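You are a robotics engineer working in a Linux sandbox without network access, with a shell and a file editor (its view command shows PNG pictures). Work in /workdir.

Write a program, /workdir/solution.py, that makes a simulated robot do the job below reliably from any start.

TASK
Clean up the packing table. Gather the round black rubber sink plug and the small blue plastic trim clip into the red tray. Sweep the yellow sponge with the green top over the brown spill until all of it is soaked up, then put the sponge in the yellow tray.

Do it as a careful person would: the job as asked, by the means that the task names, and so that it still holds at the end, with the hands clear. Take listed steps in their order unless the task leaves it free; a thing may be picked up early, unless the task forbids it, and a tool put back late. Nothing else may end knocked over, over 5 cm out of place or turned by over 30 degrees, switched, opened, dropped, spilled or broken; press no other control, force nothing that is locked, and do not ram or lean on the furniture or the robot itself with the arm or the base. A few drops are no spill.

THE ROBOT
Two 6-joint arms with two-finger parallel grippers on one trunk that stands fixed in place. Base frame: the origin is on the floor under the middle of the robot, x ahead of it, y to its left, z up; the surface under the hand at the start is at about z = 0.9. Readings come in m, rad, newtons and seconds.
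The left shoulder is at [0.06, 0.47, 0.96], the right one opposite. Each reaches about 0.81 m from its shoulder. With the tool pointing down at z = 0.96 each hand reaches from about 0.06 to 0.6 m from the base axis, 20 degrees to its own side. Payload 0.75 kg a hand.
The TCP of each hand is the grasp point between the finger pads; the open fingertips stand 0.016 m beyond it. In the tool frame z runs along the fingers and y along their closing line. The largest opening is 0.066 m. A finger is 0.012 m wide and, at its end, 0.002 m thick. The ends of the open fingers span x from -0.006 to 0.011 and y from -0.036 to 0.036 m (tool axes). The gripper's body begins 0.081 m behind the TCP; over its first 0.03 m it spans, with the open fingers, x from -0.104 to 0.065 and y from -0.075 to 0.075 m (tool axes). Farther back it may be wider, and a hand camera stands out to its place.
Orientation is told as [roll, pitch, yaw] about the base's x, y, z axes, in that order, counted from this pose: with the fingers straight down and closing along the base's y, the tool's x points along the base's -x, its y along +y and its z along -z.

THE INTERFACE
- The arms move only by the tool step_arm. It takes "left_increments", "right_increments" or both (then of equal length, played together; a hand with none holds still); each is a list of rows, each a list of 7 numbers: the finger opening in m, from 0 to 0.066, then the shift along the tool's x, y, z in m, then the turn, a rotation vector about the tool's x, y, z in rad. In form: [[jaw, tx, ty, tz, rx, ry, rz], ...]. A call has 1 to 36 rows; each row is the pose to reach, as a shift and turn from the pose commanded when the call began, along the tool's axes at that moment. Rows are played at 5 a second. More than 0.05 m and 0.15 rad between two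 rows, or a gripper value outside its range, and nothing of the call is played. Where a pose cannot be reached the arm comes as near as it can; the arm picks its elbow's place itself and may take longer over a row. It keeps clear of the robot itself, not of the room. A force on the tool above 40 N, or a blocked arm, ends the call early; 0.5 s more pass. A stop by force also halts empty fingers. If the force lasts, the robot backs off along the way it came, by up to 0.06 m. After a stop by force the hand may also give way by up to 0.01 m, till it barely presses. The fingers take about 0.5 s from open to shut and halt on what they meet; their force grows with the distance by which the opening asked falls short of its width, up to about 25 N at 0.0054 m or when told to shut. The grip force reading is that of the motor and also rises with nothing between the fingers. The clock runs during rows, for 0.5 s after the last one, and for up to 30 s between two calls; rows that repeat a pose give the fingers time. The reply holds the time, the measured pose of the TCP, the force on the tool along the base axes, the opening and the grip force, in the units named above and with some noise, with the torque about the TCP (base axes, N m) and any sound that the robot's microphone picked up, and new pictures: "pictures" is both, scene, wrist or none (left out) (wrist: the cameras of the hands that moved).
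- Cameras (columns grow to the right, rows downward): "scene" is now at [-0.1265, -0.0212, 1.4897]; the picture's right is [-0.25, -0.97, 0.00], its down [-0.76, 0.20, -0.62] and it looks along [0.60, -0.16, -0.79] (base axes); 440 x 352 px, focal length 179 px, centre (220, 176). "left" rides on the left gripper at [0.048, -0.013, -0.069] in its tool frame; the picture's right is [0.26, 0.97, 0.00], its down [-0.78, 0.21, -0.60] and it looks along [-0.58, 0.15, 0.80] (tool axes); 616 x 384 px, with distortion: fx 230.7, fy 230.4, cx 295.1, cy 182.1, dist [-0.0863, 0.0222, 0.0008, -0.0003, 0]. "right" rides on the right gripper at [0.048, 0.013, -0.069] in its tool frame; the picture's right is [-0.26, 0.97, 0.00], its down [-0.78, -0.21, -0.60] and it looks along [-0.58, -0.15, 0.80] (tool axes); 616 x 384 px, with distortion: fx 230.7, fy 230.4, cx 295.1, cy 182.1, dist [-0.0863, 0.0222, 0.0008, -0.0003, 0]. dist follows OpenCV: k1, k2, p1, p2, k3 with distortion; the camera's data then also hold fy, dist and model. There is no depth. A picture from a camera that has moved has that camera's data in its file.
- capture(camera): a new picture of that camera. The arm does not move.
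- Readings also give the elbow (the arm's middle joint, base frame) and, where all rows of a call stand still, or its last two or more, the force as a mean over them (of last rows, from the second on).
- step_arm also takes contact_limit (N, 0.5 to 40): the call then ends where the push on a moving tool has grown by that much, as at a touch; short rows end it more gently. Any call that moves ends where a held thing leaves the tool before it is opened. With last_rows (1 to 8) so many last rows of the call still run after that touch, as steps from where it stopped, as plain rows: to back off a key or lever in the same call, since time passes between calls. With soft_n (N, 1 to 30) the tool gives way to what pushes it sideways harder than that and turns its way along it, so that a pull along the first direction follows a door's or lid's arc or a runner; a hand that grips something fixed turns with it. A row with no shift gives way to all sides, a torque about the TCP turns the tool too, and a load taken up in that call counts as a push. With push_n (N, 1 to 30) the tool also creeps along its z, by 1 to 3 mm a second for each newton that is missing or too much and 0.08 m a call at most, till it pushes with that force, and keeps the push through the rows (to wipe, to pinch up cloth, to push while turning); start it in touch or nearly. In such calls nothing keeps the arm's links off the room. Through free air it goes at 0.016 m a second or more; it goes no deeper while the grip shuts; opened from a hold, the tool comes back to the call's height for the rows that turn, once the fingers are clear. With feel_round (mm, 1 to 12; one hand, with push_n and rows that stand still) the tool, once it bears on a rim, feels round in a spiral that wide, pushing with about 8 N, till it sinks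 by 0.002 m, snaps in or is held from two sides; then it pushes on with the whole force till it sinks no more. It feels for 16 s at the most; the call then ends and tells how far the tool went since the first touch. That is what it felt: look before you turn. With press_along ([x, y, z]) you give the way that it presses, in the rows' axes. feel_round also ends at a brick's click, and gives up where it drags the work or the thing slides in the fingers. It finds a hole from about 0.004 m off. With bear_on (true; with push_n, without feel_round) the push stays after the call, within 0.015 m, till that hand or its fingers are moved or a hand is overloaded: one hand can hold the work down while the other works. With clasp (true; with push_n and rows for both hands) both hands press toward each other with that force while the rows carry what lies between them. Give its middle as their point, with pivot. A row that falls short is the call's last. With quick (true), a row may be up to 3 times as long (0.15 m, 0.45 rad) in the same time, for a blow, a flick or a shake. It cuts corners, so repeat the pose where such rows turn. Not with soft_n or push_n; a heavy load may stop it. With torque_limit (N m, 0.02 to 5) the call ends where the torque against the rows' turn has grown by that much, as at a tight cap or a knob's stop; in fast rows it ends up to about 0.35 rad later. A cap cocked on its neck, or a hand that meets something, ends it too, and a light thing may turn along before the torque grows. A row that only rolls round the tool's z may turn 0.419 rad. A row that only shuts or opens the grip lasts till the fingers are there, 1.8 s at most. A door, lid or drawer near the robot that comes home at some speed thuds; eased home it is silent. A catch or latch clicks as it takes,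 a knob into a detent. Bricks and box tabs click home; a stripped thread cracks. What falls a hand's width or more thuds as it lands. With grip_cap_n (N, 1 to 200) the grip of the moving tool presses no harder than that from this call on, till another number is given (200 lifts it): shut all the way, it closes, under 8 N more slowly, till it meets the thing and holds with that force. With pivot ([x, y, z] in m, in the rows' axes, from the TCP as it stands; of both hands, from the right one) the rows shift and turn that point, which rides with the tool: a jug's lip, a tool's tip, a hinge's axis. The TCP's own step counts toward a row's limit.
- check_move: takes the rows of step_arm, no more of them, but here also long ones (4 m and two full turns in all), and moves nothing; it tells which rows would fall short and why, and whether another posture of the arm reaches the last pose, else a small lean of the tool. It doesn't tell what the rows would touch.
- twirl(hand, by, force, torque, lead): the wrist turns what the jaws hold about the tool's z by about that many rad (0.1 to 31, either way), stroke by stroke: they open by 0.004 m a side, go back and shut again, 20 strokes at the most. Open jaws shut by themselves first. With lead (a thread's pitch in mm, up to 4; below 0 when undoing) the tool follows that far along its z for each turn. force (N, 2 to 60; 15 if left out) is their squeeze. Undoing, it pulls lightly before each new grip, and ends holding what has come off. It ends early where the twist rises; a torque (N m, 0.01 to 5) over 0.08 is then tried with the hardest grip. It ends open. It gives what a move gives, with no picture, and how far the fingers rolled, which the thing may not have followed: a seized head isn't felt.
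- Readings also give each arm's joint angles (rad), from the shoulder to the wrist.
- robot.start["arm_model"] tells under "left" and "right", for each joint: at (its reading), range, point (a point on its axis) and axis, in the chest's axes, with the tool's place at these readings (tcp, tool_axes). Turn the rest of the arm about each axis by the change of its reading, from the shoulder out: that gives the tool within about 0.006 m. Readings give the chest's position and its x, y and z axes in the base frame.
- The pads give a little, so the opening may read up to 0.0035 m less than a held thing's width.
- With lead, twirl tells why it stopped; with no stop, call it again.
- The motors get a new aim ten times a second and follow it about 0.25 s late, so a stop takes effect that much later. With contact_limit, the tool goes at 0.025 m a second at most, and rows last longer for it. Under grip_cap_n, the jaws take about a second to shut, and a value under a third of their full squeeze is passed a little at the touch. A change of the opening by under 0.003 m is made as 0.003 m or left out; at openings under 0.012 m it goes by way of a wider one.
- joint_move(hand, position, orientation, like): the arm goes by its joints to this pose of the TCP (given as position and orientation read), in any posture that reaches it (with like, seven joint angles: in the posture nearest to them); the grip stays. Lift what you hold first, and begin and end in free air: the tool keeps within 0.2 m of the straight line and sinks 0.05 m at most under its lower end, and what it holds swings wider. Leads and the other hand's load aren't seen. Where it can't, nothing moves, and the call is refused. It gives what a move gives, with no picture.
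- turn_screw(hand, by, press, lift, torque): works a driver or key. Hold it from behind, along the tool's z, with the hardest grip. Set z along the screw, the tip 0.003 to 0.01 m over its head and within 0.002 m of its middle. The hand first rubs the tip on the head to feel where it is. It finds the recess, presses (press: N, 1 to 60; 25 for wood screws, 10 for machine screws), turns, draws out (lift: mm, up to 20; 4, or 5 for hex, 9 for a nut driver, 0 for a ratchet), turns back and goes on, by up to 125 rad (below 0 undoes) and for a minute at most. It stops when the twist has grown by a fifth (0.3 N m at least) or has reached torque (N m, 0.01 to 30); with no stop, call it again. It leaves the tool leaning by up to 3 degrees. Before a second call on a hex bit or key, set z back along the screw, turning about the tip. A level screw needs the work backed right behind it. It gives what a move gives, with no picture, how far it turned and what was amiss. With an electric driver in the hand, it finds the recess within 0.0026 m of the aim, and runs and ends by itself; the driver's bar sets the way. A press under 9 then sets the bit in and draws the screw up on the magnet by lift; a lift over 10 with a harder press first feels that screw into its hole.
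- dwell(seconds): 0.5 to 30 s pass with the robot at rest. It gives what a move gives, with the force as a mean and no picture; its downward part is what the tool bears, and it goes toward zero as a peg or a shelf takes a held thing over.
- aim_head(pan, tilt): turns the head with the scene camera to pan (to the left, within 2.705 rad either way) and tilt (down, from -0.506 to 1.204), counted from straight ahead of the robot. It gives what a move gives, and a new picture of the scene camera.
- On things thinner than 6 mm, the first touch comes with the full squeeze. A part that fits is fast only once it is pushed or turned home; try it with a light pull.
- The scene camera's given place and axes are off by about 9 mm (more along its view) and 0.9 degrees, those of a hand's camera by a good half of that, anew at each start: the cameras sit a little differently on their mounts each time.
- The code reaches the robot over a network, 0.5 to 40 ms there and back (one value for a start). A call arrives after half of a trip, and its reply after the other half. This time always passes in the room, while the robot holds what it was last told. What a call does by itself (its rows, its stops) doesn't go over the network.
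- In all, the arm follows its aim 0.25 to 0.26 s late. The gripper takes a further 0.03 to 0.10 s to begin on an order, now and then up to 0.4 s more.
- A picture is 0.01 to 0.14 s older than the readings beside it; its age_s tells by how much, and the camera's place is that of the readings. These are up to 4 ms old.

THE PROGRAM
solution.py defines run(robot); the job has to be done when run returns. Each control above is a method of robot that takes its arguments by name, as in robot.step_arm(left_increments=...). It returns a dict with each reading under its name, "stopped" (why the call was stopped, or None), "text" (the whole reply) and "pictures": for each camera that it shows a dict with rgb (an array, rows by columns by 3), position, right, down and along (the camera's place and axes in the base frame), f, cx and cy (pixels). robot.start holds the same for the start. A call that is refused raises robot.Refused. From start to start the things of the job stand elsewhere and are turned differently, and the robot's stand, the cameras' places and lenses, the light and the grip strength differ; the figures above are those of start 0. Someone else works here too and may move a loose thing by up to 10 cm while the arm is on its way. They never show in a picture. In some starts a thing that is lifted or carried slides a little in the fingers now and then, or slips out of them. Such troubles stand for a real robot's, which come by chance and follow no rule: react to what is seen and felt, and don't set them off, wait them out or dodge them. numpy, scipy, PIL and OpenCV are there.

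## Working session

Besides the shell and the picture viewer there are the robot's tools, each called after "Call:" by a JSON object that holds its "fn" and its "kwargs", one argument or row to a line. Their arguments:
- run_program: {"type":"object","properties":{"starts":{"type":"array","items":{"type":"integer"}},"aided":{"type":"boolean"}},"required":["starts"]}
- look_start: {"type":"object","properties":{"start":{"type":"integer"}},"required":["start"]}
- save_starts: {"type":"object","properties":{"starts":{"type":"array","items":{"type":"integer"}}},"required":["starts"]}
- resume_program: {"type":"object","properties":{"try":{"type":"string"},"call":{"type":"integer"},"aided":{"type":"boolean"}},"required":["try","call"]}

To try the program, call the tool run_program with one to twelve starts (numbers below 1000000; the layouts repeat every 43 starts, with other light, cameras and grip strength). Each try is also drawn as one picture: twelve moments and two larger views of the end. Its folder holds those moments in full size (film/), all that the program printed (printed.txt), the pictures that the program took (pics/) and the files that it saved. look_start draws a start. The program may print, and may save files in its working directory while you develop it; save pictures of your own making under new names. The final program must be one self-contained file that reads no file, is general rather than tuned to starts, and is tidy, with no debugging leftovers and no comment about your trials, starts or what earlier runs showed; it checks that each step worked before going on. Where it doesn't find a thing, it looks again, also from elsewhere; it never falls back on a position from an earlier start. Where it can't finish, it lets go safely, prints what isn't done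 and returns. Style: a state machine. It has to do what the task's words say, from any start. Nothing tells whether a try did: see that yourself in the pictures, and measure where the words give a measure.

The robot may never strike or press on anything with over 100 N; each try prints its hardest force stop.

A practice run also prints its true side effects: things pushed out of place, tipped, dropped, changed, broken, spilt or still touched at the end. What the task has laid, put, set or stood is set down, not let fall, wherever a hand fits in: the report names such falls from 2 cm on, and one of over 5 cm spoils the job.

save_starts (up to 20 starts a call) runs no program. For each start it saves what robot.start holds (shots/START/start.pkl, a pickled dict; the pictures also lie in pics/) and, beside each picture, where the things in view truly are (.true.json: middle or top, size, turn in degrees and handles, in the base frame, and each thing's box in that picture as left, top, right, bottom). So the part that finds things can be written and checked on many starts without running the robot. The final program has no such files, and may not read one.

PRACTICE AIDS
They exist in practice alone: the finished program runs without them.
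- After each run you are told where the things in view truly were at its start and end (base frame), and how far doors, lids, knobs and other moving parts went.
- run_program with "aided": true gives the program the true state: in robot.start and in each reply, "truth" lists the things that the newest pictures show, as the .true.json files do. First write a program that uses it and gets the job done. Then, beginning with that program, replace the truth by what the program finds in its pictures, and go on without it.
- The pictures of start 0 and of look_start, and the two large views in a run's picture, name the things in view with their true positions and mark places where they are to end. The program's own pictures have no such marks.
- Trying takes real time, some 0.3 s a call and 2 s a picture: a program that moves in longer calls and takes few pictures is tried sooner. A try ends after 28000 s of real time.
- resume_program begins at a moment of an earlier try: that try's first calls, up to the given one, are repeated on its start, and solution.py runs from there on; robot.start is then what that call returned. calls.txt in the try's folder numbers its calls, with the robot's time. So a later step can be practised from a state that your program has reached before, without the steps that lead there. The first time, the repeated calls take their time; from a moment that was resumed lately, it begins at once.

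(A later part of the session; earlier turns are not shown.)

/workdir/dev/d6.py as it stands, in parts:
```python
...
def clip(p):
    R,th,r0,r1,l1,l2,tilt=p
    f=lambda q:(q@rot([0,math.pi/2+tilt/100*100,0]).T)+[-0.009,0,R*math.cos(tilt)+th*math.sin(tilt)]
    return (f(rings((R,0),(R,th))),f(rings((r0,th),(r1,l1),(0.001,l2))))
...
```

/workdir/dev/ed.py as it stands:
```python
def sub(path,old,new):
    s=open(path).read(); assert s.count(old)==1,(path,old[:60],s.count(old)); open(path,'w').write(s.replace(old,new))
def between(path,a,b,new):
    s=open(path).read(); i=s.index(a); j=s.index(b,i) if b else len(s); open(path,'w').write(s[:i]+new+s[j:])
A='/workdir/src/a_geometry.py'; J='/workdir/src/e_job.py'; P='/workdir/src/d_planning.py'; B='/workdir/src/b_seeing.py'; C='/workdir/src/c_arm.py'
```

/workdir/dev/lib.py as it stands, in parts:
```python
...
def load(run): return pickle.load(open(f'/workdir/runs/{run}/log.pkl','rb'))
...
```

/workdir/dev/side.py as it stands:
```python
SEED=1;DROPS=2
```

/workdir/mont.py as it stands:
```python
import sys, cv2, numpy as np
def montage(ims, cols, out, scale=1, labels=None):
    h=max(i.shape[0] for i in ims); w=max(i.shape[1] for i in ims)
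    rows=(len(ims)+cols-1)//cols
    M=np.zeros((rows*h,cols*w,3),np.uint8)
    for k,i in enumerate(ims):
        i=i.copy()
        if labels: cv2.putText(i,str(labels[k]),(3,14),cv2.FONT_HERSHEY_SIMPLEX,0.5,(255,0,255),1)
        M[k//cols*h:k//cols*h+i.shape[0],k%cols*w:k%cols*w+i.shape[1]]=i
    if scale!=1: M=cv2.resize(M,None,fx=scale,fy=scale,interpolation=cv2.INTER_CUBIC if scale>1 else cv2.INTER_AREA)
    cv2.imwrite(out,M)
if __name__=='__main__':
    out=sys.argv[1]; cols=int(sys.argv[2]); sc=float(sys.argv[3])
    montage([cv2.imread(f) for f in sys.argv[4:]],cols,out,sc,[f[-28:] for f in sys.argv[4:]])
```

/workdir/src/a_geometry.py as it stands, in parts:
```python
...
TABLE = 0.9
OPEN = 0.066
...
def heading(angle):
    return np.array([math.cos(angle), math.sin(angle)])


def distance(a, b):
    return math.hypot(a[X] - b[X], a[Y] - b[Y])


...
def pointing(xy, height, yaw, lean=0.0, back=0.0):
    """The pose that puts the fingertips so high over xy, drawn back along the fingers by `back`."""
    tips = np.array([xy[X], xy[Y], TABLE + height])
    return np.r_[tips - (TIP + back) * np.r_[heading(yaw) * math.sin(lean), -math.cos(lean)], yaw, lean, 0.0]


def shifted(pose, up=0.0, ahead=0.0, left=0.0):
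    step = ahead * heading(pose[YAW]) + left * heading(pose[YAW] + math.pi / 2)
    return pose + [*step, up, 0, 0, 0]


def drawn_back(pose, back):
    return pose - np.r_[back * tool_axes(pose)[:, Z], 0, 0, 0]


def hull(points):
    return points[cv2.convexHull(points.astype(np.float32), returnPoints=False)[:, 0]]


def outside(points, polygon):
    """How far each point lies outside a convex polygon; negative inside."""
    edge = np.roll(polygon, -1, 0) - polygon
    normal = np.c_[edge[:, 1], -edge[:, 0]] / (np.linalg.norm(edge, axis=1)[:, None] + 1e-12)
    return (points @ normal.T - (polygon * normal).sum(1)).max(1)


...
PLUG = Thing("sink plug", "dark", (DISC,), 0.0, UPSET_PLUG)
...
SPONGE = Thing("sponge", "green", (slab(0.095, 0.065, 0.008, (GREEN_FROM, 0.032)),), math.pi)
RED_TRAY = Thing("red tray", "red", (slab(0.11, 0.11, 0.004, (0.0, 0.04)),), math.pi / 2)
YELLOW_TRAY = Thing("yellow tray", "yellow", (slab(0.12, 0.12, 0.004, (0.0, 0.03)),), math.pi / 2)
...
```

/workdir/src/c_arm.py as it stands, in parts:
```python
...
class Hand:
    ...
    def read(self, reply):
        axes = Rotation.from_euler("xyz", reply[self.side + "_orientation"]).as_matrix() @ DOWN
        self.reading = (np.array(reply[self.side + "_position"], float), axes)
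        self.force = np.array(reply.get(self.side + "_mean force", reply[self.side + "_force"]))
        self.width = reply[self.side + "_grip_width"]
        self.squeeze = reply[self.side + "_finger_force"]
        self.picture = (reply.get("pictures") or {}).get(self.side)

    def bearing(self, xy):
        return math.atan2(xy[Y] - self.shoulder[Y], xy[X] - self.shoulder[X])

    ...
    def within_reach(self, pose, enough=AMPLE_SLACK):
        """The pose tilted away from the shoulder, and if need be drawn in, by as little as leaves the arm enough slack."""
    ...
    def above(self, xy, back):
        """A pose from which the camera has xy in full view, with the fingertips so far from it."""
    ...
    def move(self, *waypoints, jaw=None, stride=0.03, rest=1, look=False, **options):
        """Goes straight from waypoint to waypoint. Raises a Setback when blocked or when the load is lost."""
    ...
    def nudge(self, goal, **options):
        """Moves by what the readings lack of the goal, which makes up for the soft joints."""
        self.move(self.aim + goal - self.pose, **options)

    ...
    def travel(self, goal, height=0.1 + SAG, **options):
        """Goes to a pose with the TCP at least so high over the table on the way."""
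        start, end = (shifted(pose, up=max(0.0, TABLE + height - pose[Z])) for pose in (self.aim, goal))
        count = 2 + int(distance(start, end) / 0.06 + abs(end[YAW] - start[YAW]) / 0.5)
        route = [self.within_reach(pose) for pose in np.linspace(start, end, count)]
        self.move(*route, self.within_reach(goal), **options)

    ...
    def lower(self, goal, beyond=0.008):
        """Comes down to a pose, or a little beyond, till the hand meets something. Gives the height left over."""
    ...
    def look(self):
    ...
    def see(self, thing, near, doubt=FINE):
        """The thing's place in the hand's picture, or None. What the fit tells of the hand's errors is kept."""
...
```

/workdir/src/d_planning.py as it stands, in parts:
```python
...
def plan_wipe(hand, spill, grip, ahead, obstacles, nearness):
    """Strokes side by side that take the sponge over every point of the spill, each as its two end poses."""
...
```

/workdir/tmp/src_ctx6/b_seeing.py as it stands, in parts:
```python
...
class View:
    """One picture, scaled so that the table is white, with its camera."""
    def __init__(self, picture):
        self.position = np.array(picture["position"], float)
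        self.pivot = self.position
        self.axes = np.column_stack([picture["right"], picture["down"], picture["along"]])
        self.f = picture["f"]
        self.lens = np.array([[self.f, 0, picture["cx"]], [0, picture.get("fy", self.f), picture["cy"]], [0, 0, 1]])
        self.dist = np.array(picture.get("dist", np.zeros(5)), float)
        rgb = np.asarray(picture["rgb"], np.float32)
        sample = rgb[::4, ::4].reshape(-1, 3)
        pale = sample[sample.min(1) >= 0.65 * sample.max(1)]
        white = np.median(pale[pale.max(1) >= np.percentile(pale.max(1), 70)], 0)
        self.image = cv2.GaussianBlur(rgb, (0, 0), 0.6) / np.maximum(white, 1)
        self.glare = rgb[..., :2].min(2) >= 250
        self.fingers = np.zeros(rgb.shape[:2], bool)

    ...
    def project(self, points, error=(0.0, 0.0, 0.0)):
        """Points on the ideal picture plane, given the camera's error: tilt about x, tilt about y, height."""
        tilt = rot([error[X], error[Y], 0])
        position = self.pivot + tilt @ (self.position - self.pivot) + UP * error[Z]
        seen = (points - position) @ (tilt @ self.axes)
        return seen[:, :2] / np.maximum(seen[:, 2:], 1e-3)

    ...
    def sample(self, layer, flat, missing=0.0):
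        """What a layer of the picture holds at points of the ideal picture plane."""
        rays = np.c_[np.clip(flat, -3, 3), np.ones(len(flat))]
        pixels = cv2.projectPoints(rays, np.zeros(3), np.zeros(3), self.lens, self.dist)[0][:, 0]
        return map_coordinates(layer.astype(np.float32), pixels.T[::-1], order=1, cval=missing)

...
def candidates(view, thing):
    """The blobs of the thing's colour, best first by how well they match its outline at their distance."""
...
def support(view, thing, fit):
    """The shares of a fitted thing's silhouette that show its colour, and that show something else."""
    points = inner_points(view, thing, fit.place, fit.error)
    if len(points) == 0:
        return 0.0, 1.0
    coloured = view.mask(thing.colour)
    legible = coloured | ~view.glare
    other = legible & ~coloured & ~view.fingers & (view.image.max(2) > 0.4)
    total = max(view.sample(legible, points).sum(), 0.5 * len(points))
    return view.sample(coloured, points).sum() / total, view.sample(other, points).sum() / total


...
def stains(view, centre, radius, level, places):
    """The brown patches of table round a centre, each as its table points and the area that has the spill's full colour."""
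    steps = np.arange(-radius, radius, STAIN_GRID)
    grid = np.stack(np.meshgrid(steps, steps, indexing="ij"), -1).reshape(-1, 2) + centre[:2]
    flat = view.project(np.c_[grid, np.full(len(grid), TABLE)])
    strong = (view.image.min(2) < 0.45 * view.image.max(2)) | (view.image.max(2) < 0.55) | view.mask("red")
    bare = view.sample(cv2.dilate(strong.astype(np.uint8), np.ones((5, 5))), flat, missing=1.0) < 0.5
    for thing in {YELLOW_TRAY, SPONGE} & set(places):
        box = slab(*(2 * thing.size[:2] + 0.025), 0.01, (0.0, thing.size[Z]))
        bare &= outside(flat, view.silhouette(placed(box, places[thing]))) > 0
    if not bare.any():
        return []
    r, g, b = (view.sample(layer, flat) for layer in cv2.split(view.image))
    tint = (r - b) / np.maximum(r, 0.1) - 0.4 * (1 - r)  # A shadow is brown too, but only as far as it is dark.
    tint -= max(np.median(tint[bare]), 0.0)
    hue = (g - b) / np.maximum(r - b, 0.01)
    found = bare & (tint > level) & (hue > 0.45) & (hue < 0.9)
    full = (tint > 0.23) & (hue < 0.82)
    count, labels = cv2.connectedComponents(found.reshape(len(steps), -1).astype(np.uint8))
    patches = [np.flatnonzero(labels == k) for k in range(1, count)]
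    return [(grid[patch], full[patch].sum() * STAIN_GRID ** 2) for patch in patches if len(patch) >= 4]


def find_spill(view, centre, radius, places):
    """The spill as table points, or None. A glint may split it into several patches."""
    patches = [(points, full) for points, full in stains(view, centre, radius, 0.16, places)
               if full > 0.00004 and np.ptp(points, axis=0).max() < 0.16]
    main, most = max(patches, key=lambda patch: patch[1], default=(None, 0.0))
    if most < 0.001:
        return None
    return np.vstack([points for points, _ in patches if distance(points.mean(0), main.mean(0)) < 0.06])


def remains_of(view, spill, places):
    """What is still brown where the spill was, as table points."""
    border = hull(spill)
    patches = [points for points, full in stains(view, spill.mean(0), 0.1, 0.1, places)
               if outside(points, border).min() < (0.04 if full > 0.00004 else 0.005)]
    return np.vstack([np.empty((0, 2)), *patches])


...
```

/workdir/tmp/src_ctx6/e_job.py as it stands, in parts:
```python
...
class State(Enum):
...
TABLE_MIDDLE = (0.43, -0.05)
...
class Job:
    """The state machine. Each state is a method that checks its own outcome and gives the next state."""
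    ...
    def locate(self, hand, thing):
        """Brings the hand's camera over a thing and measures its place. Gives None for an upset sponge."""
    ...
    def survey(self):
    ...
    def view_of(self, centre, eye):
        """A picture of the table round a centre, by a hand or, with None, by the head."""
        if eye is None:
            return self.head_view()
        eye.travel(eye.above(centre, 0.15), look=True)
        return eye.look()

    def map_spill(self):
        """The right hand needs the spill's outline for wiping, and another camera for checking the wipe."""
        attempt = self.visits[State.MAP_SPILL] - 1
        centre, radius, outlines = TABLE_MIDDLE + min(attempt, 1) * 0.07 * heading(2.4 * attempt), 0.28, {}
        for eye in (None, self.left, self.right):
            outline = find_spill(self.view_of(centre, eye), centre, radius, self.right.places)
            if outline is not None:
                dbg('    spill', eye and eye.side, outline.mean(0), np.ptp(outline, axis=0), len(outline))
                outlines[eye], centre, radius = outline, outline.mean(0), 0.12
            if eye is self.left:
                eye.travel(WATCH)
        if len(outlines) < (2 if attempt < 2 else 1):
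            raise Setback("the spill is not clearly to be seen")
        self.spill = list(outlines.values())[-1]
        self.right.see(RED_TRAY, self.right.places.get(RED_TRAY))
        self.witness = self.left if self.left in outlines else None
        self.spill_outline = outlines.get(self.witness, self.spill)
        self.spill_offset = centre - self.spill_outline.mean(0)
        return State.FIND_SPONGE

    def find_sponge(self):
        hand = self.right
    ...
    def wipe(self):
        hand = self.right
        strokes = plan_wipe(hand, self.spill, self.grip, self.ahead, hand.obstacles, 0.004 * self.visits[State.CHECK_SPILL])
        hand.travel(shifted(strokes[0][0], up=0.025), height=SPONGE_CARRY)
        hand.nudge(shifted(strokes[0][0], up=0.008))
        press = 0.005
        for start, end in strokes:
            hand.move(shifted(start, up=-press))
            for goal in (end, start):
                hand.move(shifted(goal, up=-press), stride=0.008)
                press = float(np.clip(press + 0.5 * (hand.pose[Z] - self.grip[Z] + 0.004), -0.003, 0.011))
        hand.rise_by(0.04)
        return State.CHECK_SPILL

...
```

```bash
cd /workdir && python3 - <<'E'
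exec(open('/workdir/dev/ed.py').read())
sub(J,'''        eye.travel(eye.above(centre, 0.15), look=True)
        return eye.look()
''','''        eye.travel(eye.above(centre, 0.15), look=True)
        eye.see(RED_TRAY, self.left.places.get(RED_TRAY))
        return eye.look()
''')
sub(J,'''        self.right.see(RED_TRAY, self.right.places.get(RED_TRAY))
''','')
sub(J,'''        self.spill_offset = centre - self.spill_outline.mean(0)
''','''        self.spill_offset = centre - self.spill_outline.mean(0)
        if self.witness and RED_TRAY in self.left.places:
            self.right.places[RED_TRAY] = self.left.places[RED_TRAY] + [*self.spill_offset, 0]
''')
sub(J,'''        strokes = plan_wipe(hand, self.spill, self.grip, self.ahead, hand.obstacles, 0.004 * self.visits[State.CHECK_SPILL])
''','''        nearness = 0.004 * (self.visits[State.WIPE] - 1)
        strokes = plan_wipe(hand, self.spill, self.grip, self.ahead, hand.obstacles, nearness)
''')
E
cat dev/pics.py; python3 dev/pics.py 043_start21 2 1.0 63 64 66
```

```text
import sys,pickle,cv2,numpy as np; sys.path.insert(0,'/workdir')
from mont import montage
run=sys.argv[1]; cols=int(sys.argv[2]); sc=float(sys.argv[3]); log=pickle.load(open(f'/workdir/runs/{run}/log.pkl','rb'))
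idx=[]
for a in sys.argv[4:]:
    if '-' in a: lo,hi=a.split('-'); idx+=range(int(lo),min(int(hi)+1,len(log)))
    else: idx.append(int(a))
ims=[];lab=[]
for i in idx:
    for c,p in (log[i][2].get('pictures') or {}).items(): ims.append(np.ascontiguousarray(p['rgb'][...,::-1])); lab.append(f'{i} {c}')
montage(ims,cols,'/workdir/tmp/a.png',sc,lab); print(lab)
['63 scene', '64 left', '66 right']
```

View /workdir/tmp/a.png

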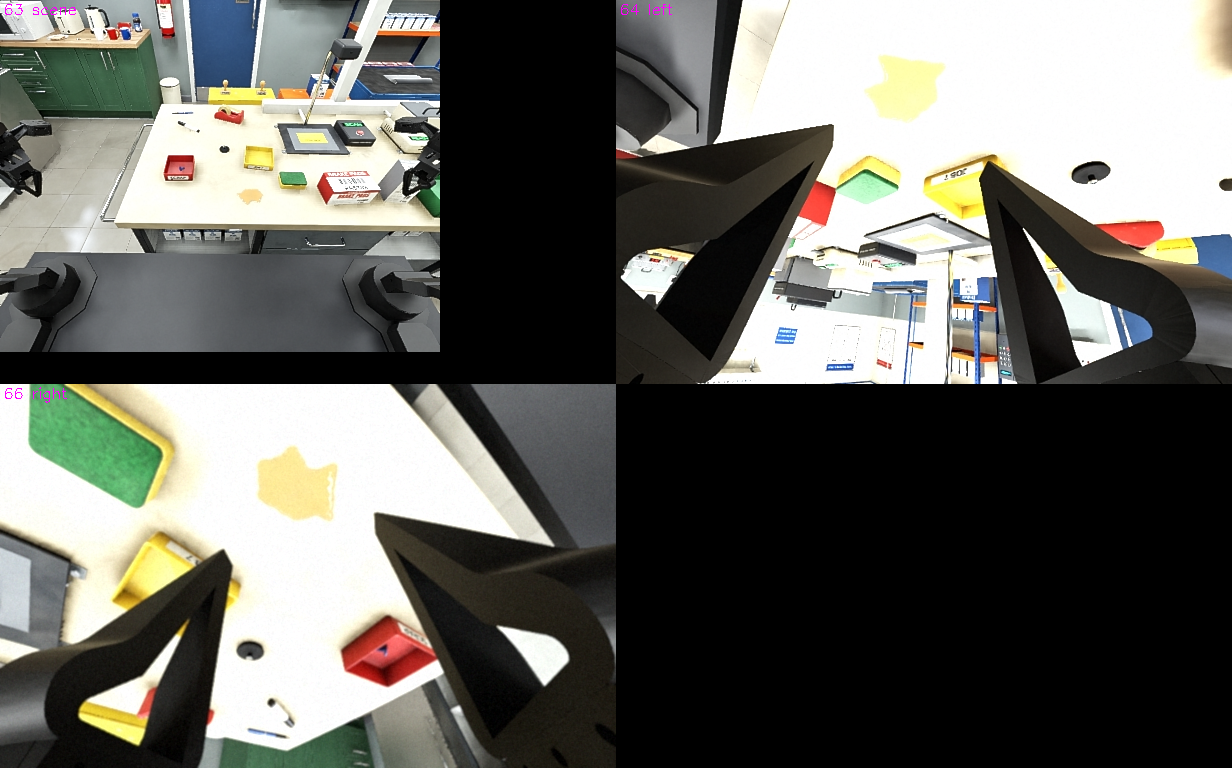

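```bash
cd /workdir && cat > tmp/spc.py <<'E'
exec(open('/workdir/dev/lib.py').read())
import os
rows=[]
for d in sorted(glob.glob('/workdir/runs/04[1-3]_start*')+glob.glob('/workdir/runs/03*_start*')):
    if not os.path.exists(d+'/trace.txt'): continue
    t=open(d+'/trace.txt').read()
    if 'STATE MAP_SPILL' not in t: continue
    seg=t.split('STATE MAP_SPILL')[1].split('STATE')[0]
    log=pickle.load(open(d+'/log.pkl','rb')); out=[]
    m=re.search(r'spill right \[ *([-\d.]+) +([-\d.]+)',seg)
    if not m: continue
    c=np.array([float(m[1]),float(m[2])])
    for n in re.findall(r'#(\d+) ',seg):
        for cam,p in (log[int(n)][2].get('pictures') or {}).items():
            v=View(p)
            if cam!='scene' and distance(v.position,c)>0.25: continue
            g=np.c_[c+0.002*np.mgrid[-25:26,-25:26].reshape(2,-1).T,np.full(51*51,TABLE)]; fl=v.project(g)
            px=np.stack([v.sample(p['rgb'][...,k],fl) for k in range(3)],1)
            tint=(px[:,0]-px[:,2])/np.maximum(px[:,0],1); ok=px[:,1]>0.6*px[:,0]; sel=ok&(tint>np.percentile(tint[ok],85)); tab=ok&(tint<np.percentile(tint[ok],25))
            r,gg,b=np.median(px[sel],0); w=np.median(px[tab],0)
            out.append((cam,np.median(px[sel],0).astype(int),w.astype(int)))
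    for cam,s,w in out:
        n=s/w
        if w.max()>245: print(d.split('/')[-1],cam,s,w,'tint %.2f hue %.2f'%((n[0]-n[2])/n[0]-0.4*(1-n[0]),(n[1]-n[2])/(n[0]-n[2])))
E
python3 tmp/spc.py
```

```text
030_start14 left [243 207 126] [254 254 234] tint 0.42 hue 0.66
030_start18 scene [252 215 141] [254 251 223] tint 0.36 hue 0.62
030_start18 left [231 191 114] [247 238 207] tint 0.39 hue 0.65
030_start18 right [233 196 123] [254 247 221] tint 0.36 hue 0.66
030_start2 scene [246 207 133] [254 244 214] tint 0.35 hue 0.65
030_start3 right [247 211 145] [254 254 236] tint 0.36 hue 0.60
030_start5 scene [254 218 151] [255 247 227] tint 0.33 hue 0.66
030_start5 left [254 213 131] [254 254 221] tint 0.41 hue 0.60
030_start5 right [248 213 142] [255 254 236] tint 0.37 hue 0.64
030_start9 right [234 208 151] [247 252 240] tint 0.31 hue 0.62
031_start43 left [232 197 137] [252 246 231] tint 0.32 hue 0.63
031_start43 right [254 223 153] [254 254 244] tint 0.37 hue 0.67
031_start44 scene [253 226 149] [254 254 244] tint 0.39 hue 0.72
031_start44 left [253 206 123] [255 254 230] tint 0.46 hue 0.60
031_start44 right [253 213 128] [254 254 235] tint 0.45 hue 0.65
031_start45 left [241 195 122] [254 241 213] tint 0.38 hue 0.63
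031_start46 scene [251 222 158] [252 254 236] tint 0.33 hue 0.63
031_start46 right [245 207 137] [253 249 223] tint 0.35 hue 0.61
031_start47 scene [249 217 149] [252 245 221] tint 0.31 hue 0.67
031_start47 left [237 197 125] [247 237 210] tint 0.36 hue 0.65
037_start43 left [240 204 142] [254 251 236] tint 0.34 hue 0.61
037_start43 right [254 233 159] [254 254 254] tint 0.37 hue 0.78
037_start44 scene [254 227 150] [254 254 245] tint 0.39 hue 0.73
037_start44 left [253 206 123] [254 254 230] tint 0.46 hue 0.60
037_start49 scene [247 210 145] [254 245 228] tint 0.33 hue 0.66
037_start49 left [234 195 120] [247 239 214] tint 0.39 hue 0.66
037_start49 right [236 198 126] [250 245 224] tint 0.38 hue 0.64
037_start50 left [254 228 147] [254 254 254] tint 0.42 hue 0.76
037_start51 right [225 185 121] [250 241 221] tint 0.35 hue 0.62
041_start101 scene [255 233 167] [254 254 243] tint 0.32 hue 0.73
041_start86 right [181 144  88] [253 253 253] tint 0.40 hue 0.60
041_start86 scene [174 148  71] [253 247 221] tint 0.41 hue 0.76
041_start87 scene [254 229 153] [254 254 236] tint 0.35 hue 0.72
041_start87 left [254 226 144] [254 254 240] tint 0.40 hue 0.72
041_start87 right [252 217 142] [254 254 242] tint 0.41 hue 0.66
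041_start90 scene [240 206 147] [247 240 222] tint 0.31 hue 0.63
041_start90 left [254 236 165] [254 254 254] tint 0.35 hue 0.80
041_start93 scene [245 210 140] [253 246 224] tint 0.34 hue 0.67
041_start93 left [240 206 132] [247 243 221] tint 0.37 hue 0.67
041_start95 scene [247 213 148] [252 243 218] tint 0.30 hue 0.66
041_start95 left [241 195 127] [254 237 210] tint 0.34 hue 0.63
041_start95 right [254 219 143] [254 254 239] tint 0.40 hue 0.66
042_start100 right [254 223 143] [254 254 254] tint 0.44 hue 0.72
042_start49 scene [246 209 144] [254 246 228] tint 0.34 hue 0.65
042_start49 left [239 200 123] [254 246 220] tint 0.38 hue 0.66
042_start49 right [232 195 123] [246 241 220] tint 0.38 hue 0.65
042_start86 scene [254 216 140] [254 254 232] tint 0.40 hue 0.62
042_start90 scene [240 207 147] [247 239 222] tint 0.31 hue 0.66
042_start90 left [243 224 158] [249 254 251] tint 0.35 hue 0.73
042_start96 scene [251 216 147] [254 246 219] tint 0.32 hue 0.65
042_start96 left [254 219 137] [255 255 241] tint 0.43 hue 0.68
042_start96 right [254 227 152] [254 254 250] tint 0.39 hue 0.73
043_start20 scene [254 246 168] [254 254 254] tint 0.34 hue 0.91
043_start20 left [254 213 136] [254 248 225] tint 0.40 hue 0.64
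043_start20 right [254 220 145] [254 254 250] tint 0.42 hue 0.68
043_start21 scene [252 218 145] [255 254 236] tint 0.37 hue 0.65
043_start21 left [254 254 173] [254 254 254] tint 0.32 hue 1.00
043_start21 right [254 234 152] [253 254 254] tint 0.41 hue 0.80
043_start22 right [240 203 137] [254 247 225] tint 0.33 hue 0.63
043_start23 right [235 212 144] [249 254 253] tint 0.37 hue 0.71
043_start24 scene [238 203 144] [247 238 223] tint 0.32 hue 0.65
043_start24 left [235 191 119] [247 237 212] tint 0.39 hue 0.63
043_start24 right [231 199 132] [252 253 234] tint 0.35 hue 0.63
043_start25 scene [254 236 166] [254 254 247] tint 0.33 hue 0.78
```

```bash
cd /workdir && python3 - <<'E'
exec(open('/workdir/dev/ed.py').read())
sub(B,'''        self.glare = rgb[..., :2].min(2) >= 250
''','''        self.clipped = rgb >= 250
''')
sub(B,"legible = coloured | ~view.glare","legible = coloured | ~view.clipped[..., :2].all(2)")
sub(B,'''    hue = (g - b) / np.maximum(r - b, 0.01)
''','''    hue = (g - b) / np.maximum(r - b, 0.01)
    hue = np.where(view.sample(view.clipped[..., 0], flat) > 0.5, np.minimum(hue, 0.8), hue)  # Overexposed, it is yellow.
''')
E
cat > tmp/spd.py <<'E'
exec(open('/workdir/dev/lib.py').read())
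import os
ims=[];lab=[]
class H: pass
for d in sorted(glob.glob('/workdir/runs/04[1-3]_start*')+glob.glob('/workdir/runs/03[0-7]_start*')):
    if not os.path.exists(d+'/trace.txt'): continue
    t=open(d+'/trace.txt').read()
    if 'STATE MAP_SPILL' not in t: continue
    seg=t.split('STATE MAP_SPILL')[1].split('STATE')[0]
    log=pickle.load(open(d+'/log.pkl','rb'))
    for n in re.findall(r'#(\d+) aim',seg)[:1]:
        p=log[int(n)][2]['pictures']['scene']; v=View(p); places={}
        for th in (YELLOW_TRAY,SPONGE):
            b=[b for b in candidates(v,th) if b.match>0.4]
            if b: places[th]=b[0].place
        for gain in (1,1.15,1.3):
            q=dict(p); q['rgb']=np.clip(p['rgb']*float(gain),0,254); v=View(q)
            st=[(pts.mean(0).round(2),round(f*1e4,1)) for pts,f in stains(v,np.array(TABLE_MIDDLE),0.35,0.16,places) if f>0.0004]
            print(d.split('/')[-1] if gain==1 else '      ',gain,sorted(st,key=lambda s:-s[1])[:3])
E
python3 tmp/spd.py | cut -c1-150 | head -130
```

```text
030_start14 1 [(array([ 0.43, -0.16]), np.float64(31.6))]
       1.15 [(array([ 0.43, -0.16]), np.float64(34.7))]
       1.3 [(array([ 0.43, -0.16]), np.float64(29.3)), (array([ 0.3 , -0.07]), np.float64(16.0))]
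030_start18 1 [(array([ 0.74, -0.36]), np.float64(49.0)), (array([ 0.37, -0.06]), np.float64(29.9))]
       1.15 [(array([ 0.74, -0.36]), np.float64(52.1)), (array([ 0.37, -0.06]), np.float64(30.7))]
       1.3 [(array([ 0.74, -0.36]), np.float64(48.8)), (array([ 0.24, -0.05]), np.float64(22.0)), (array([ 0.37, -0.06]), np.float64(20.5))]
030_start19 1 [(array([ 0.41, -0.01]), np.float64(21.9))]
       1.15 [(array([ 0.41, -0.01]), np.float64(25.9)), (array([ 0.76, -0.28]), np.float64(11.1)), (array([ 0.76, -0.39]), np.float64(6.7))]
       1.3 [(array([ 0.76, -0.29]), np.float64(12.0)), (array([ 0.41, -0.01]), np.float64(11.4)), (array([ 0.75, -0.39]), np.float64(6.2))]
030_start2 1 [(array([ 0.37, -0.1 ]), np.float64(32.0)), (array([ 0.74, -0.38]), np.float64(20.4))]
       1.15 [(array([ 0.37, -0.1 ]), np.float64(38.4)), (array([ 0.74, -0.38]), np.float64(23.1)), (array([ 0.56, -0.22]), np.float64(6.0))]
       1.3 [(array([ 0.24, -0.05]), np.float64(68.6)), (array([ 0.36, -0.1 ]), np.float64(31.1)), (array([ 0.74, -0.38]), np.float64(20.4))]
030_start3 1 [(array([ 0.37, -0.05]), np.float64(22.9))]
       1.15 [(array([ 0.74, -0.35]), np.float64(54.9)), (array([ 0.37, -0.05]), np.float64(28.1))]
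       1.3 [(array([ 0.74, -0.35]), np.float64(70.3)), (array([ 0.37, -0.05]), np.float64(29.1))]
030_start4 1 [(array([ 0.42, -0.11]), np.float64(25.3))]
       1.15 [(array([ 0.42, -0.11]), np.float64(26.0))]
       1.3 [(array([ 0.42, -0.11]), np.float64(30.8))]
030_start5 1 [(array([ 0.74, -0.36]), np.float64(40.7)), (array([ 0.37, -0.06]), np.float64(33.0))]
       1.15 [(array([ 0.74, -0.36]), np.float64(37.1)), (array([ 0.37, -0.06]), np.float64(31.8))]
       1.3 [(array([ 0.73, -0.36]), np.float64(16.7)), (array([ 0.37, -0.06]), np.float64(4.4))]
030_start9 1 [(array([ 0.49, -0.13]), np.float64(25.8))]
       1.15 [(array([ 0.49, -0.13]), np.float64(31.5))]
       1.3 [(array([ 0.49, -0.13]), np.float64(29.4))]
031_start43 1 [(array([ 0.38, -0.11]), np.float64(21.4))]
       1.15 [(array([ 0.38, -0.12]), np.float64(24.4)), (array([ 0.75, -0.39]), np.float64(9.8))]
       1.3 []
031_start44 1 [(array([ 0.42, -0.05]), np.float64(33.4)), (array([ 0.76, -0.36]), np.float64(23.0))]
       1.15 [(array([ 0.42, -0.05]), np.float64(29.7)), (array([ 0.76, -0.35]), np.float64(28.5))]
       1.3 [(array([ 0.76, -0.36]), np.float64(24.8)), (array([ 0.42, -0.05]), np.float64(8.7))]
031_start45 1 [(array([ 0.37, -0.12]), np.float64(23.6))]
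       1.15 [(array([ 0.37, -0.12]), np.float64(23.6))]
       1.3 [(array([ 0.37, -0.12]), np.float64(28.8)), (array([ 0.73, -0.39]), np.float64(12.2))]
031_start46 1 [(array([ 0.75, -0.36]), np.float64(30.2)), (array([ 0.39, -0.06]), np.float64(25.7))]
       1.15 [(array([ 0.75, -0.37]), np.float64(36.2)), (array([ 0.39, -0.06]), np.float64(22.8))]
       1.3 [(array([ 0.26, -0.04]), np.float64(31.0)), (array([ 0.75, -0.37]), np.float64(11.1)), (array([0.43, 0.08]), np.float64(7.8))]
031_start47 1 [(array([ 0.41, -0.11]), np.float64(24.9)), (array([ 0.76, -0.39]), np.float64(6.4))]
       1.15 [(array([ 0.41, -0.11]), np.float64(21.3)), (array([ 0.76, -0.39]), np.float64(6.8))]
       1.3 [(array([ 0.28, -0.03]), np.float64(49.9)), (array([ 0.41, -0.11]), np.float64(8.4)), (array([ 0.76, -0.39]), np.float64(4.8))]
031_start48 1 [(array([ 0.38, -0.07]), np.float64(26.2))]
       1.15 [(array([ 0.38, -0.07]), np.float64(28.1))]
       1.3 [(array([ 0.38, -0.07]), np.float64(34.4)), (array([ 0.76, -0.36]), np.float64(22.1))]
037_start43 1 [(array([ 0.38, -0.12]), np.float64(21.4))]
       1.15 [(array([ 0.38, -0.12]), np.float64(24.1)), (array([ 0.75, -0.39]), np.float64(11.0))]
       1.3 [(array([ 0.74, -0.39]), np.float64(8.2))]
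037_start44 1 [(array([ 0.42, -0.05]), np.float64(33.5)), (array([ 0.76, -0.35]), np.float64(26.6))]
       1.15 [(array([ 0.42, -0.05]), np.float64(30.2)), (array([ 0.76, -0.35]), np.float64(28.7))]
       1.3 [(array([ 0.76, -0.36]), np.float64(23.4)), (array([ 0.29, -0.04]), np.float64(6.4)), (array([ 0.42, -0.05]), np.float64(6.0))]
037_start48 1 [(array([ 0.38, -0.07]), np.float64(25.8))]
       1.15 [(array([ 0.38, -0.07]), np.float64(28.0)), (array([ 0.77, -0.37]), np.float64(13.5))]
       1.3 [(array([ 0.38, -0.07]), np.float64(34.8)), (array([ 0.76, -0.36]), np.float64(21.3))]
037_start49 1 [(array([ 0.74, -0.35]), np.float64(71.0)), (array([ 0.37, -0.02]), np.float64(28.9))]
       1.15 [(array([ 0.74, -0.34]), np.float64(71.5)), (array([ 0.37, -0.02]), np.float64(31.6))]
       1.3 [(array([ 0.74, -0.35]), np.float64(60.8)), (array([ 0.37, -0.02]), np.float64(17.3)), (array([ 0.24, -0.02]), np.float64(5.5))]
037_start50 1 [(array([ 0.35, -0.11]), np.float64(31.8)), (array([ 0.71, -0.38]), np.float64(8.0))]
       1.15 [(array([ 0.35, -0.11]), np.float64(34.2)), (array([ 0.71, -0.38]), np.float64(20.7))]
       1.3 [(array([ 0.35, -0.11]), np.float64(21.4)), (array([ 0.7 , -0.38]), np.float64(20.0))]
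037_start51 1 [(array([ 0.42, -0.05]), np.float64(25.0))]
       1.15 [(array([ 0.42, -0.05]), np.float64(31.6)), (array([ 0.76, -0.34]), np.float64(24.8))]
       1.3 [(array([ 0.42, -0.05]), np.float64(32.0)), (array([ 0.76, -0.34]), np.float64(25.9))]
041_start101 1 [(array([ 0.72, -0.38]), np.float64(23.8)), (array([ 0.36, -0.1 ]), np.float64(23.6))]
       1.15 [(array([ 0.72, -0.38]), np.float64(21.5)), (array([ 0.36, -0.1 ]), np.float64(11.9))]
       1.3 [(array([ 0.71, -0.38]), np.float64(6.1))]
041_start86 1 [(array([ 0.36, -0.11]), np.float64(30.4)), (array([ 0.71, -0.39]), np.float64(19.3))]
       1.15 [(array([ 0.25, -0.05]), np.float64(33.2)), (array([ 0.36, -0.11]), np.float64(30.1)), (array([ 0.72, -0.39]), np.float64(20.0))]
       1.3 [(array([ 0.24, -0.04]), np.float64(70.9)), (array([ 0.36, -0.12]), np.float64(18.8)), (array([ 0.71, -0.39]), np.float64(14.5))]
041_start87 1 [(array([ 0.73, -0.37]), np.float64(40.4)), (array([ 0.39, -0.07]), np.float64(32.0))]
       1.15 [(array([ 0.27, -0.05]), np.float64(60.7)), (array([ 0.39, -0.07]), np.float64(29.8)), (array([ 0.73, -0.37]), np.float64(26.8))]
       1.3 [(array([ 0.27, -0.05]), np.float64(75.5)), (array([ 0.72, -0.37]), np.float64(5.0))]
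041_start90 1 [(array([ 0.43, -0.1 ]), np.float64(21.2))]
       1.15 [(array([ 0.43, -0.1 ]), np.float64(24.2))]
       1.3 [(array([ 0.43, -0.1 ]), np.float64(11.4))]
041_start93 1 [(array([ 0.38, -0.12]), np.float64(35.3))]
       1.15 [(array([ 0.38, -0.12]), np.float64(38.4))]
       1.3 [(array([ 0.38, -0.12]), np.float64(26.0))]
041_start95 1 [(array([ 0.5 , -0.11]), np.float64(23.5))]
       1.15 [(array([ 0.5 , -0.11]), np.float64(24.9))]
       1.3 [(array([ 0.36, -0.04]), np.float64(80.7)), (array([ 0.5 , -0.11]), np.float64(10.9))]
042_start100 1 [(array([ 0.41, -0.16]), np.float64(31.4))]
       1.15 [(array([ 0.41, -0.16]), np.float64(34.0))]
       1.3 [(array([ 0.41, -0.16]), np.float64(27.8))]
042_start49 1 [(array([ 0.74, -0.34]), np.float64(62.9)), (array([ 0.37, -0.02]), np.float64(29.4))]
       1.15 [(array([ 0.74, -0.34]), np.float64(69.9)), (array([ 0.37, -0.02]), np.float64(32.0))]
       1.3 [(array([ 0.74, -0.34]), np.float64(54.3)), (array([ 0.37, -0.02]), np.float64(18.1)), (array([ 0.24, -0.02]), np.float64(6.3))]
042_start86 1 [(array([ 0.36, -0.11]), np.float64(30.2)), (array([ 0.71, -0.39]), np.float64(18.9))]
       1.15 [(array([ 0.25, -0.05]), np.float64(31.0)), (array([ 0.36, -0.11]), np.float64(30.1)), (array([ 0.72, -0.39]), np.float64(19.9))]
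       1.3 [(array([ 0.24, -0.05]), np.float64(69.6)), (array([ 0.36, -0.11]), np.float64(19.5)), (array([ 0.71, -0.39]), np.float64(14.2))]
042_start90 1 [(array([ 0.43, -0.1 ]), np.float64(21.5))]
       1.15 [(array([ 0.43, -0.1 ]), np.float64(24.6))]
       1.3 [(array([ 0.43, -0.1 ]), np.float64(11.6))]
042_start96 1 [(array([0.43, 0.01]), np.float64(22.6)), (array([ 0.77, -0.29]), np.float64(7.0)), (array([ 0.77, -0.36]), np.float64(4.3))]
       1.15 [(array([0.43, 0.01]), np.float64(20.8)), (array([ 0.77, -0.29]), np.float64(8.6)), (array([ 0.77, -0.36]), np.float64(5.0))]
       1.3 [(array([ 0.3 , -0.06]), np.float64(49.0)), (array([ 0.77, -0.32]), np.float64(16.2)), (array([0.43, 0.01]), np.float64(11.3))]
043_start20 1 [(array([ 0.36, -0.11]), np.float64(30.8)), (array([ 0.73, -0.39]), np.float64(11.6))]
       1.15 [(array([ 0.36, -0.11]), np.float64(12.1)), (array([ 0.23, -0.06]), np.float64(10.4))]
       1.3 [(array([ 0.23, -0.05]), np.float64(52.2))]
043_start21 1 [(array([ 0.37, -0.11]), np.float64(34.1)), (array([ 0.72, -0.39]), np.float64(16.4))]
       1.15 [(array([ 0.37, -0.11]), np.float64(33.0)), (array([ 0.72, -0.39]), np.float64(14.1))]
       1.3 [(array([ 0.37, -0.11]), np.float64(18.7))]
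043_start22 1 [(array([ 0.42, -0.08]), np.float64(24.7))]
       1.15 [(array([ 0.42, -0.08]), np.float64(32.5)), (array([ 0.76, -0.38]), np.float64(14.9))]
       1.3 [(array([ 0.42, -0.09]), np.float64(24.4)), (array([ 0.76, -0.38]), np.float64(14.0))]
043_start23 1 [(array([ 0.38, -0.  ]), np.float64(31.2))]
       1.15 [(array([ 0.38, -0.  ]), np.float64(31.2))]
       1.3 [(array([ 0.38, -0.  ]), np.float64(36.1)), (array([ 0.75, -0.39]), np.float64(12.2))]
043_start24 1 [(array([ 0.45, -0.05]), np.float64(22.4))]
       1.15 [(array([ 0.45, -0.05]), np.float64(29.5))]
       1.3 [(array([ 0.45, -0.05]), np.float64(15.4))]
043_start25 1 [(array([ 0.41, -0.06]), np.float64(26.4)), (array([ 0.76, -0.36]), np.float64(21.0))]
       1.15 [(array([ 0.28, -0.06]), np.float64(45.1)), (array([ 0.76, -0.37]), np.float64(19.0)), (array([ 0.41, -0.06]), np.float64(13.4))]
       1.3 [(array([ 0.28, -0.06]), np.float64(89.7)), (array([ 0.77, -0.37]), np.float64(9.4))]
```

```bash
cd /workdir && cat > tmp/spe.py <<'E'
exec(open('/workdir/dev/lib.py').read())
import os
def share(view,points):
    border=hull(points); ring=points.mean(0)+0.005*np.mgrid[-24:25,-24:25].reshape(2,-1).T
    ring=ring[np.abs(outside(ring,border)-0.025)<0.02]
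    return view.sample(view.image.min(2)>0.7,view.project(np.c_[ring,np.full(len(ring),TABLE)])).mean()
good=[];bad=[]
for d in sorted(glob.glob('/workdir/runs/04[1-3]_start*')+glob.glob('/workdir/runs/03[0-7]_start*')):
    if not os.path.exists(d+'/trace.txt'): continue
    t=open(d+'/trace.txt').read()
    if 'STATE MAP_SPILL' not in t or '041_start86' in d: continue
    seg=t.split('STATE MAP_SPILL')[1].split('STATE')[0]
    m=re.search(r'spill right \[ *([-\d.]+) +([-\d.]+)',seg)
    if not m: continue
    c=np.array([float(m[1]),float(m[2])])
    log=pickle.load(open(d+'/log.pkl','rb')); places={}
    for n in re.findall(r'#(\d+) ',seg):
      for cam,p in (log[int(n)][2].get('pictures') or {}).items():
        v=View(p)
        if cam!='scene' and distance(v.position,c)>0.25: continue
        if cam=='scene':
          for th in (YELLOW_TRAY,SPONGE):
            b=[b for b in candidates(v,th) if b.match>0.4]
            if b: places[th]=b[0].place
        for gain in (1,1.15):
            q=dict(p); q['rgb']=np.clip(p['rgb']*float(gain),0,254); v=View(q)
            for pts,f in stains(v,np.array(TABLE_MIDDLE) if cam=='scene' else c,0.35 if cam=='scene' else 0.28,0.16,places):
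                if f>0.0005 and np.ptp(pts,axis=0).max()<0.16: (good if distance(pts.mean(0),c)<0.06 else bad).append((round(share(v,pts),2),d[14:],cam,gain,pts.mean(0).round(2),round(f*1e4)))
print(len(good),len(bad))
for g in sorted(good,key=lambda g:g[0])[:12]: print('good',g)
for g in sorted(bad,key=lambda g:-g[0])[:25]: print('bad',g)
E
python3 tmp/spe.py
```

```text
215 57
good (np.float32(0.75), '043_start22', 'left', 1.15, array([ 0.42, -0.05]), 35)
good (np.float32(0.77), '043_start22', 'left', 1, array([ 0.42, -0.05]), 32)
good (np.float32(0.82), '043_start22', 'right', 1.15, array([ 0.42, -0.05]), 37)
good (np.float32(0.83), '030_start5', 'left', 1, array([ 0.36, -0.05]), 43)
good (np.float32(0.84), '030_start5', 'left', 1.15, array([ 0.36, -0.05]), 44)
good (np.float32(0.84), '043_start22', 'right', 1, array([ 0.42, -0.05]), 32)
good (np.float32(0.86), '037_start43', 'left', 1, array([ 0.37, -0.1 ]), 30)
good (np.float32(0.86), '037_start43', 'left', 1.15, array([ 0.37, -0.1 ]), 34)
good (np.float32(0.86), '043_start20', 'left', 1, array([ 0.37, -0.11]), 33)
good (np.float32(0.87), '031_start43', 'left', 1, array([ 0.37, -0.1 ]), 29)
good (np.float32(0.87), '031_start43', 'left', 1.15, array([ 0.37, -0.1 ]), 35)
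good (np.float32(0.87), '031_start48', 'left', 1.15, array([ 0.36, -0.06]), 36)
bad (np.float32(0.95), '041_start87', 'scene', 1.15, array([ 0.73, -0.37]), 27)
bad (np.float32(0.93), '031_start46', 'scene', 1.15, array([ 0.75, -0.37]), 36)
bad (np.float32(0.93), '043_start25', 'scene', 1.15, array([ 0.76, -0.37]), 19)
bad (np.float32(0.92), '031_start46', 'scene', 1, array([ 0.75, -0.36]), 30)
bad (np.float32(0.92), '042_start49', 'scene', 1.15, array([ 0.74, -0.34]), 70)
bad (np.float32(0.91), '037_start49', 'scene', 1, array([ 0.74, -0.35]), 71)
bad (np.float32(0.91), '037_start49', 'scene', 1.15, array([ 0.74, -0.34]), 71)
bad (np.float32(0.9), '042_start49', 'scene', 1, array([ 0.74, -0.34]), 63)
bad (np.float32(0.88), '041_start101', 'scene', 1.15, array([ 0.72, -0.38]), 22)
bad (np.float32(0.88), '041_start87', 'scene', 1, array([ 0.73, -0.37]), 40)
bad (np.float32(0.87), '031_start43', 'scene', 1.15, array([ 0.75, -0.39]), 10)
bad (np.float32(0.86), '030_start5', 'scene', 1.15, array([ 0.74, -0.36]), 37)
bad (np.float32(0.86), '043_start21', 'scene', 1.15, array([ 0.72, -0.39]), 14)
bad (np.float32(0.8), '031_start44', 'scene', 1.15, array([ 0.76, -0.35]), 28)
bad (np.float32(0.79), '043_start21', 'scene', 1, array([ 0.72, -0.39]), 16)
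bad (np.float32(0.79), '043_start22', 'scene', 1.15, array([ 0.76, -0.38]), 15)
bad (np.float32(0.78), '030_start18', 'scene', 1.15, array([ 0.74, -0.36]), 52)
bad (np.float32(0.77), '041_start101', 'scene', 1, array([ 0.72, -0.38]), 24)
bad (np.float32(0.76), '030_start5', 'scene', 1, array([ 0.74, -0.36]), 41)
bad (np.float32(0.75), '043_start25', 'scene', 1, array([ 0.76, -0.36]), 21)
bad (np.float32(0.74), '037_start43', 'scene', 1.15, array([ 0.75, -0.39]), 11)
bad (np.float32(0.74), '043_start20', 'scene', 1, array([ 0.73, -0.39]), 12)
bad (np.float32(0.73), '037_start44', 'scene', 1.15, array([ 0.76, -0.35]), 29)
bad (np.float32(0.73), '037_start50', 'scene', 1.15, array([ 0.71, -0.38]), 21)
bad (np.float32(0.73), '042_start86', 'scene', 1.15, array([ 0.72, -0.39]), 20)
```

```bash
cd /workdir && python3 - <<'E'
exec(open('/workdir/dev/ed.py').read())
between(B,'''    main, most = max(patches''','''def remains_of''','''    large = [points.mean(0) for points, full in patches if full > 0.001]
    main = min(large, key=lambda middle: distance(middle, centre), default=None)
    if main is None or distance(main, centre) > radius:
        return None
    return np.vstack([points for points, _ in patches if distance(points.mean(0), main) < 0.06])


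''')
sub(B,'''"""The spill as table points, or None. A glint may split it into several patches."""''','''"""The spill nearest to a centre as table points, or None. A glint may split it into several patches."""''')
E
sed -n '/^def find_spill/,/^@dataclass/p' src/b_seeing.py
cat > dev/exp18.py <<'E'

def run(robot):
    job=Job(robot); job.survey(); h=job.left
    rng=np.random.default_rng(int(robot.start['left_position'][0]*1e4)+SEED)
    job.locate(h,RED_TRAY); p=job.locate(h,PLUG)
    b=h.bearing(p); d=distance(p,h.shoulder); far=rng.uniform(0.745,0.785)
    h.travel(shifted(pointing(p[:2]-0.04*heading(b),0.008,b,0.7),up=0.06),jaw=0.025)
    h.lower(pointing(p[:2]-0.04*heading(b),0.008,b,0.7)); h.move(shifted(h.aim,up=0.002))
    for r in np.linspace(d-0.03,far-0.0215,8):
        h.nudge(h.within_reach(pointing(h.shoulder[:2]+r*heading(b),0.008,b,0.7+0.25*(r-d+0.03)/(far-d)),0.015),stride=0.006)
    h.move(drawn_back(h.aim,0.08)); h.move(jaw=OPEN,look=True)
    t=[t for t in robot.step_arm(left_increments=[[0.066,0,0,0,0,0,0]],pictures='both')['truth'] if t['name']=='sink plug']
    print('pushed to',[round(distance(x['centre'],h.shoulder),3) for x in t])
    h.places.pop(PLUG); job.goals=[PLUG]
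    job.run()
E
python3 build.py dev/side.py dev/exp18.py
```

```text
def find_spill(view, centre, radius, places):
    """The spill nearest to a centre as table points, or None. A glint may split it into several patches."""
    patches = [(points, full) for points, full in stains(view, centre, radius, 0.16, places)
               if full > 0.00004 and np.ptp(points, axis=0).max() < 0.16]
    large = [points.mean(0) for points, full in patches if full > 0.001]
    main = min(large, key=lambda middle: distance(middle, centre), default=None)
    if main is None or distance(main, centre) > radius:
        return None
    return np.vstack([points for points, _ in patches if distance(points.mean(0), main) < 0.06])


def remains_of(view, spill, places):
    """What is still brown where the spill was, as table points."""
    border = hull(spill)
    patches = [points for points, full in stains(view, spill.mean(0), 0.1, 0.1, places)
               if outside(points, border).min() < (0.04 if full > 0.00004 else 0.005)]
    return np.vstack([np.empty((0, 2)), *patches])


@dataclass
1443 lines
```

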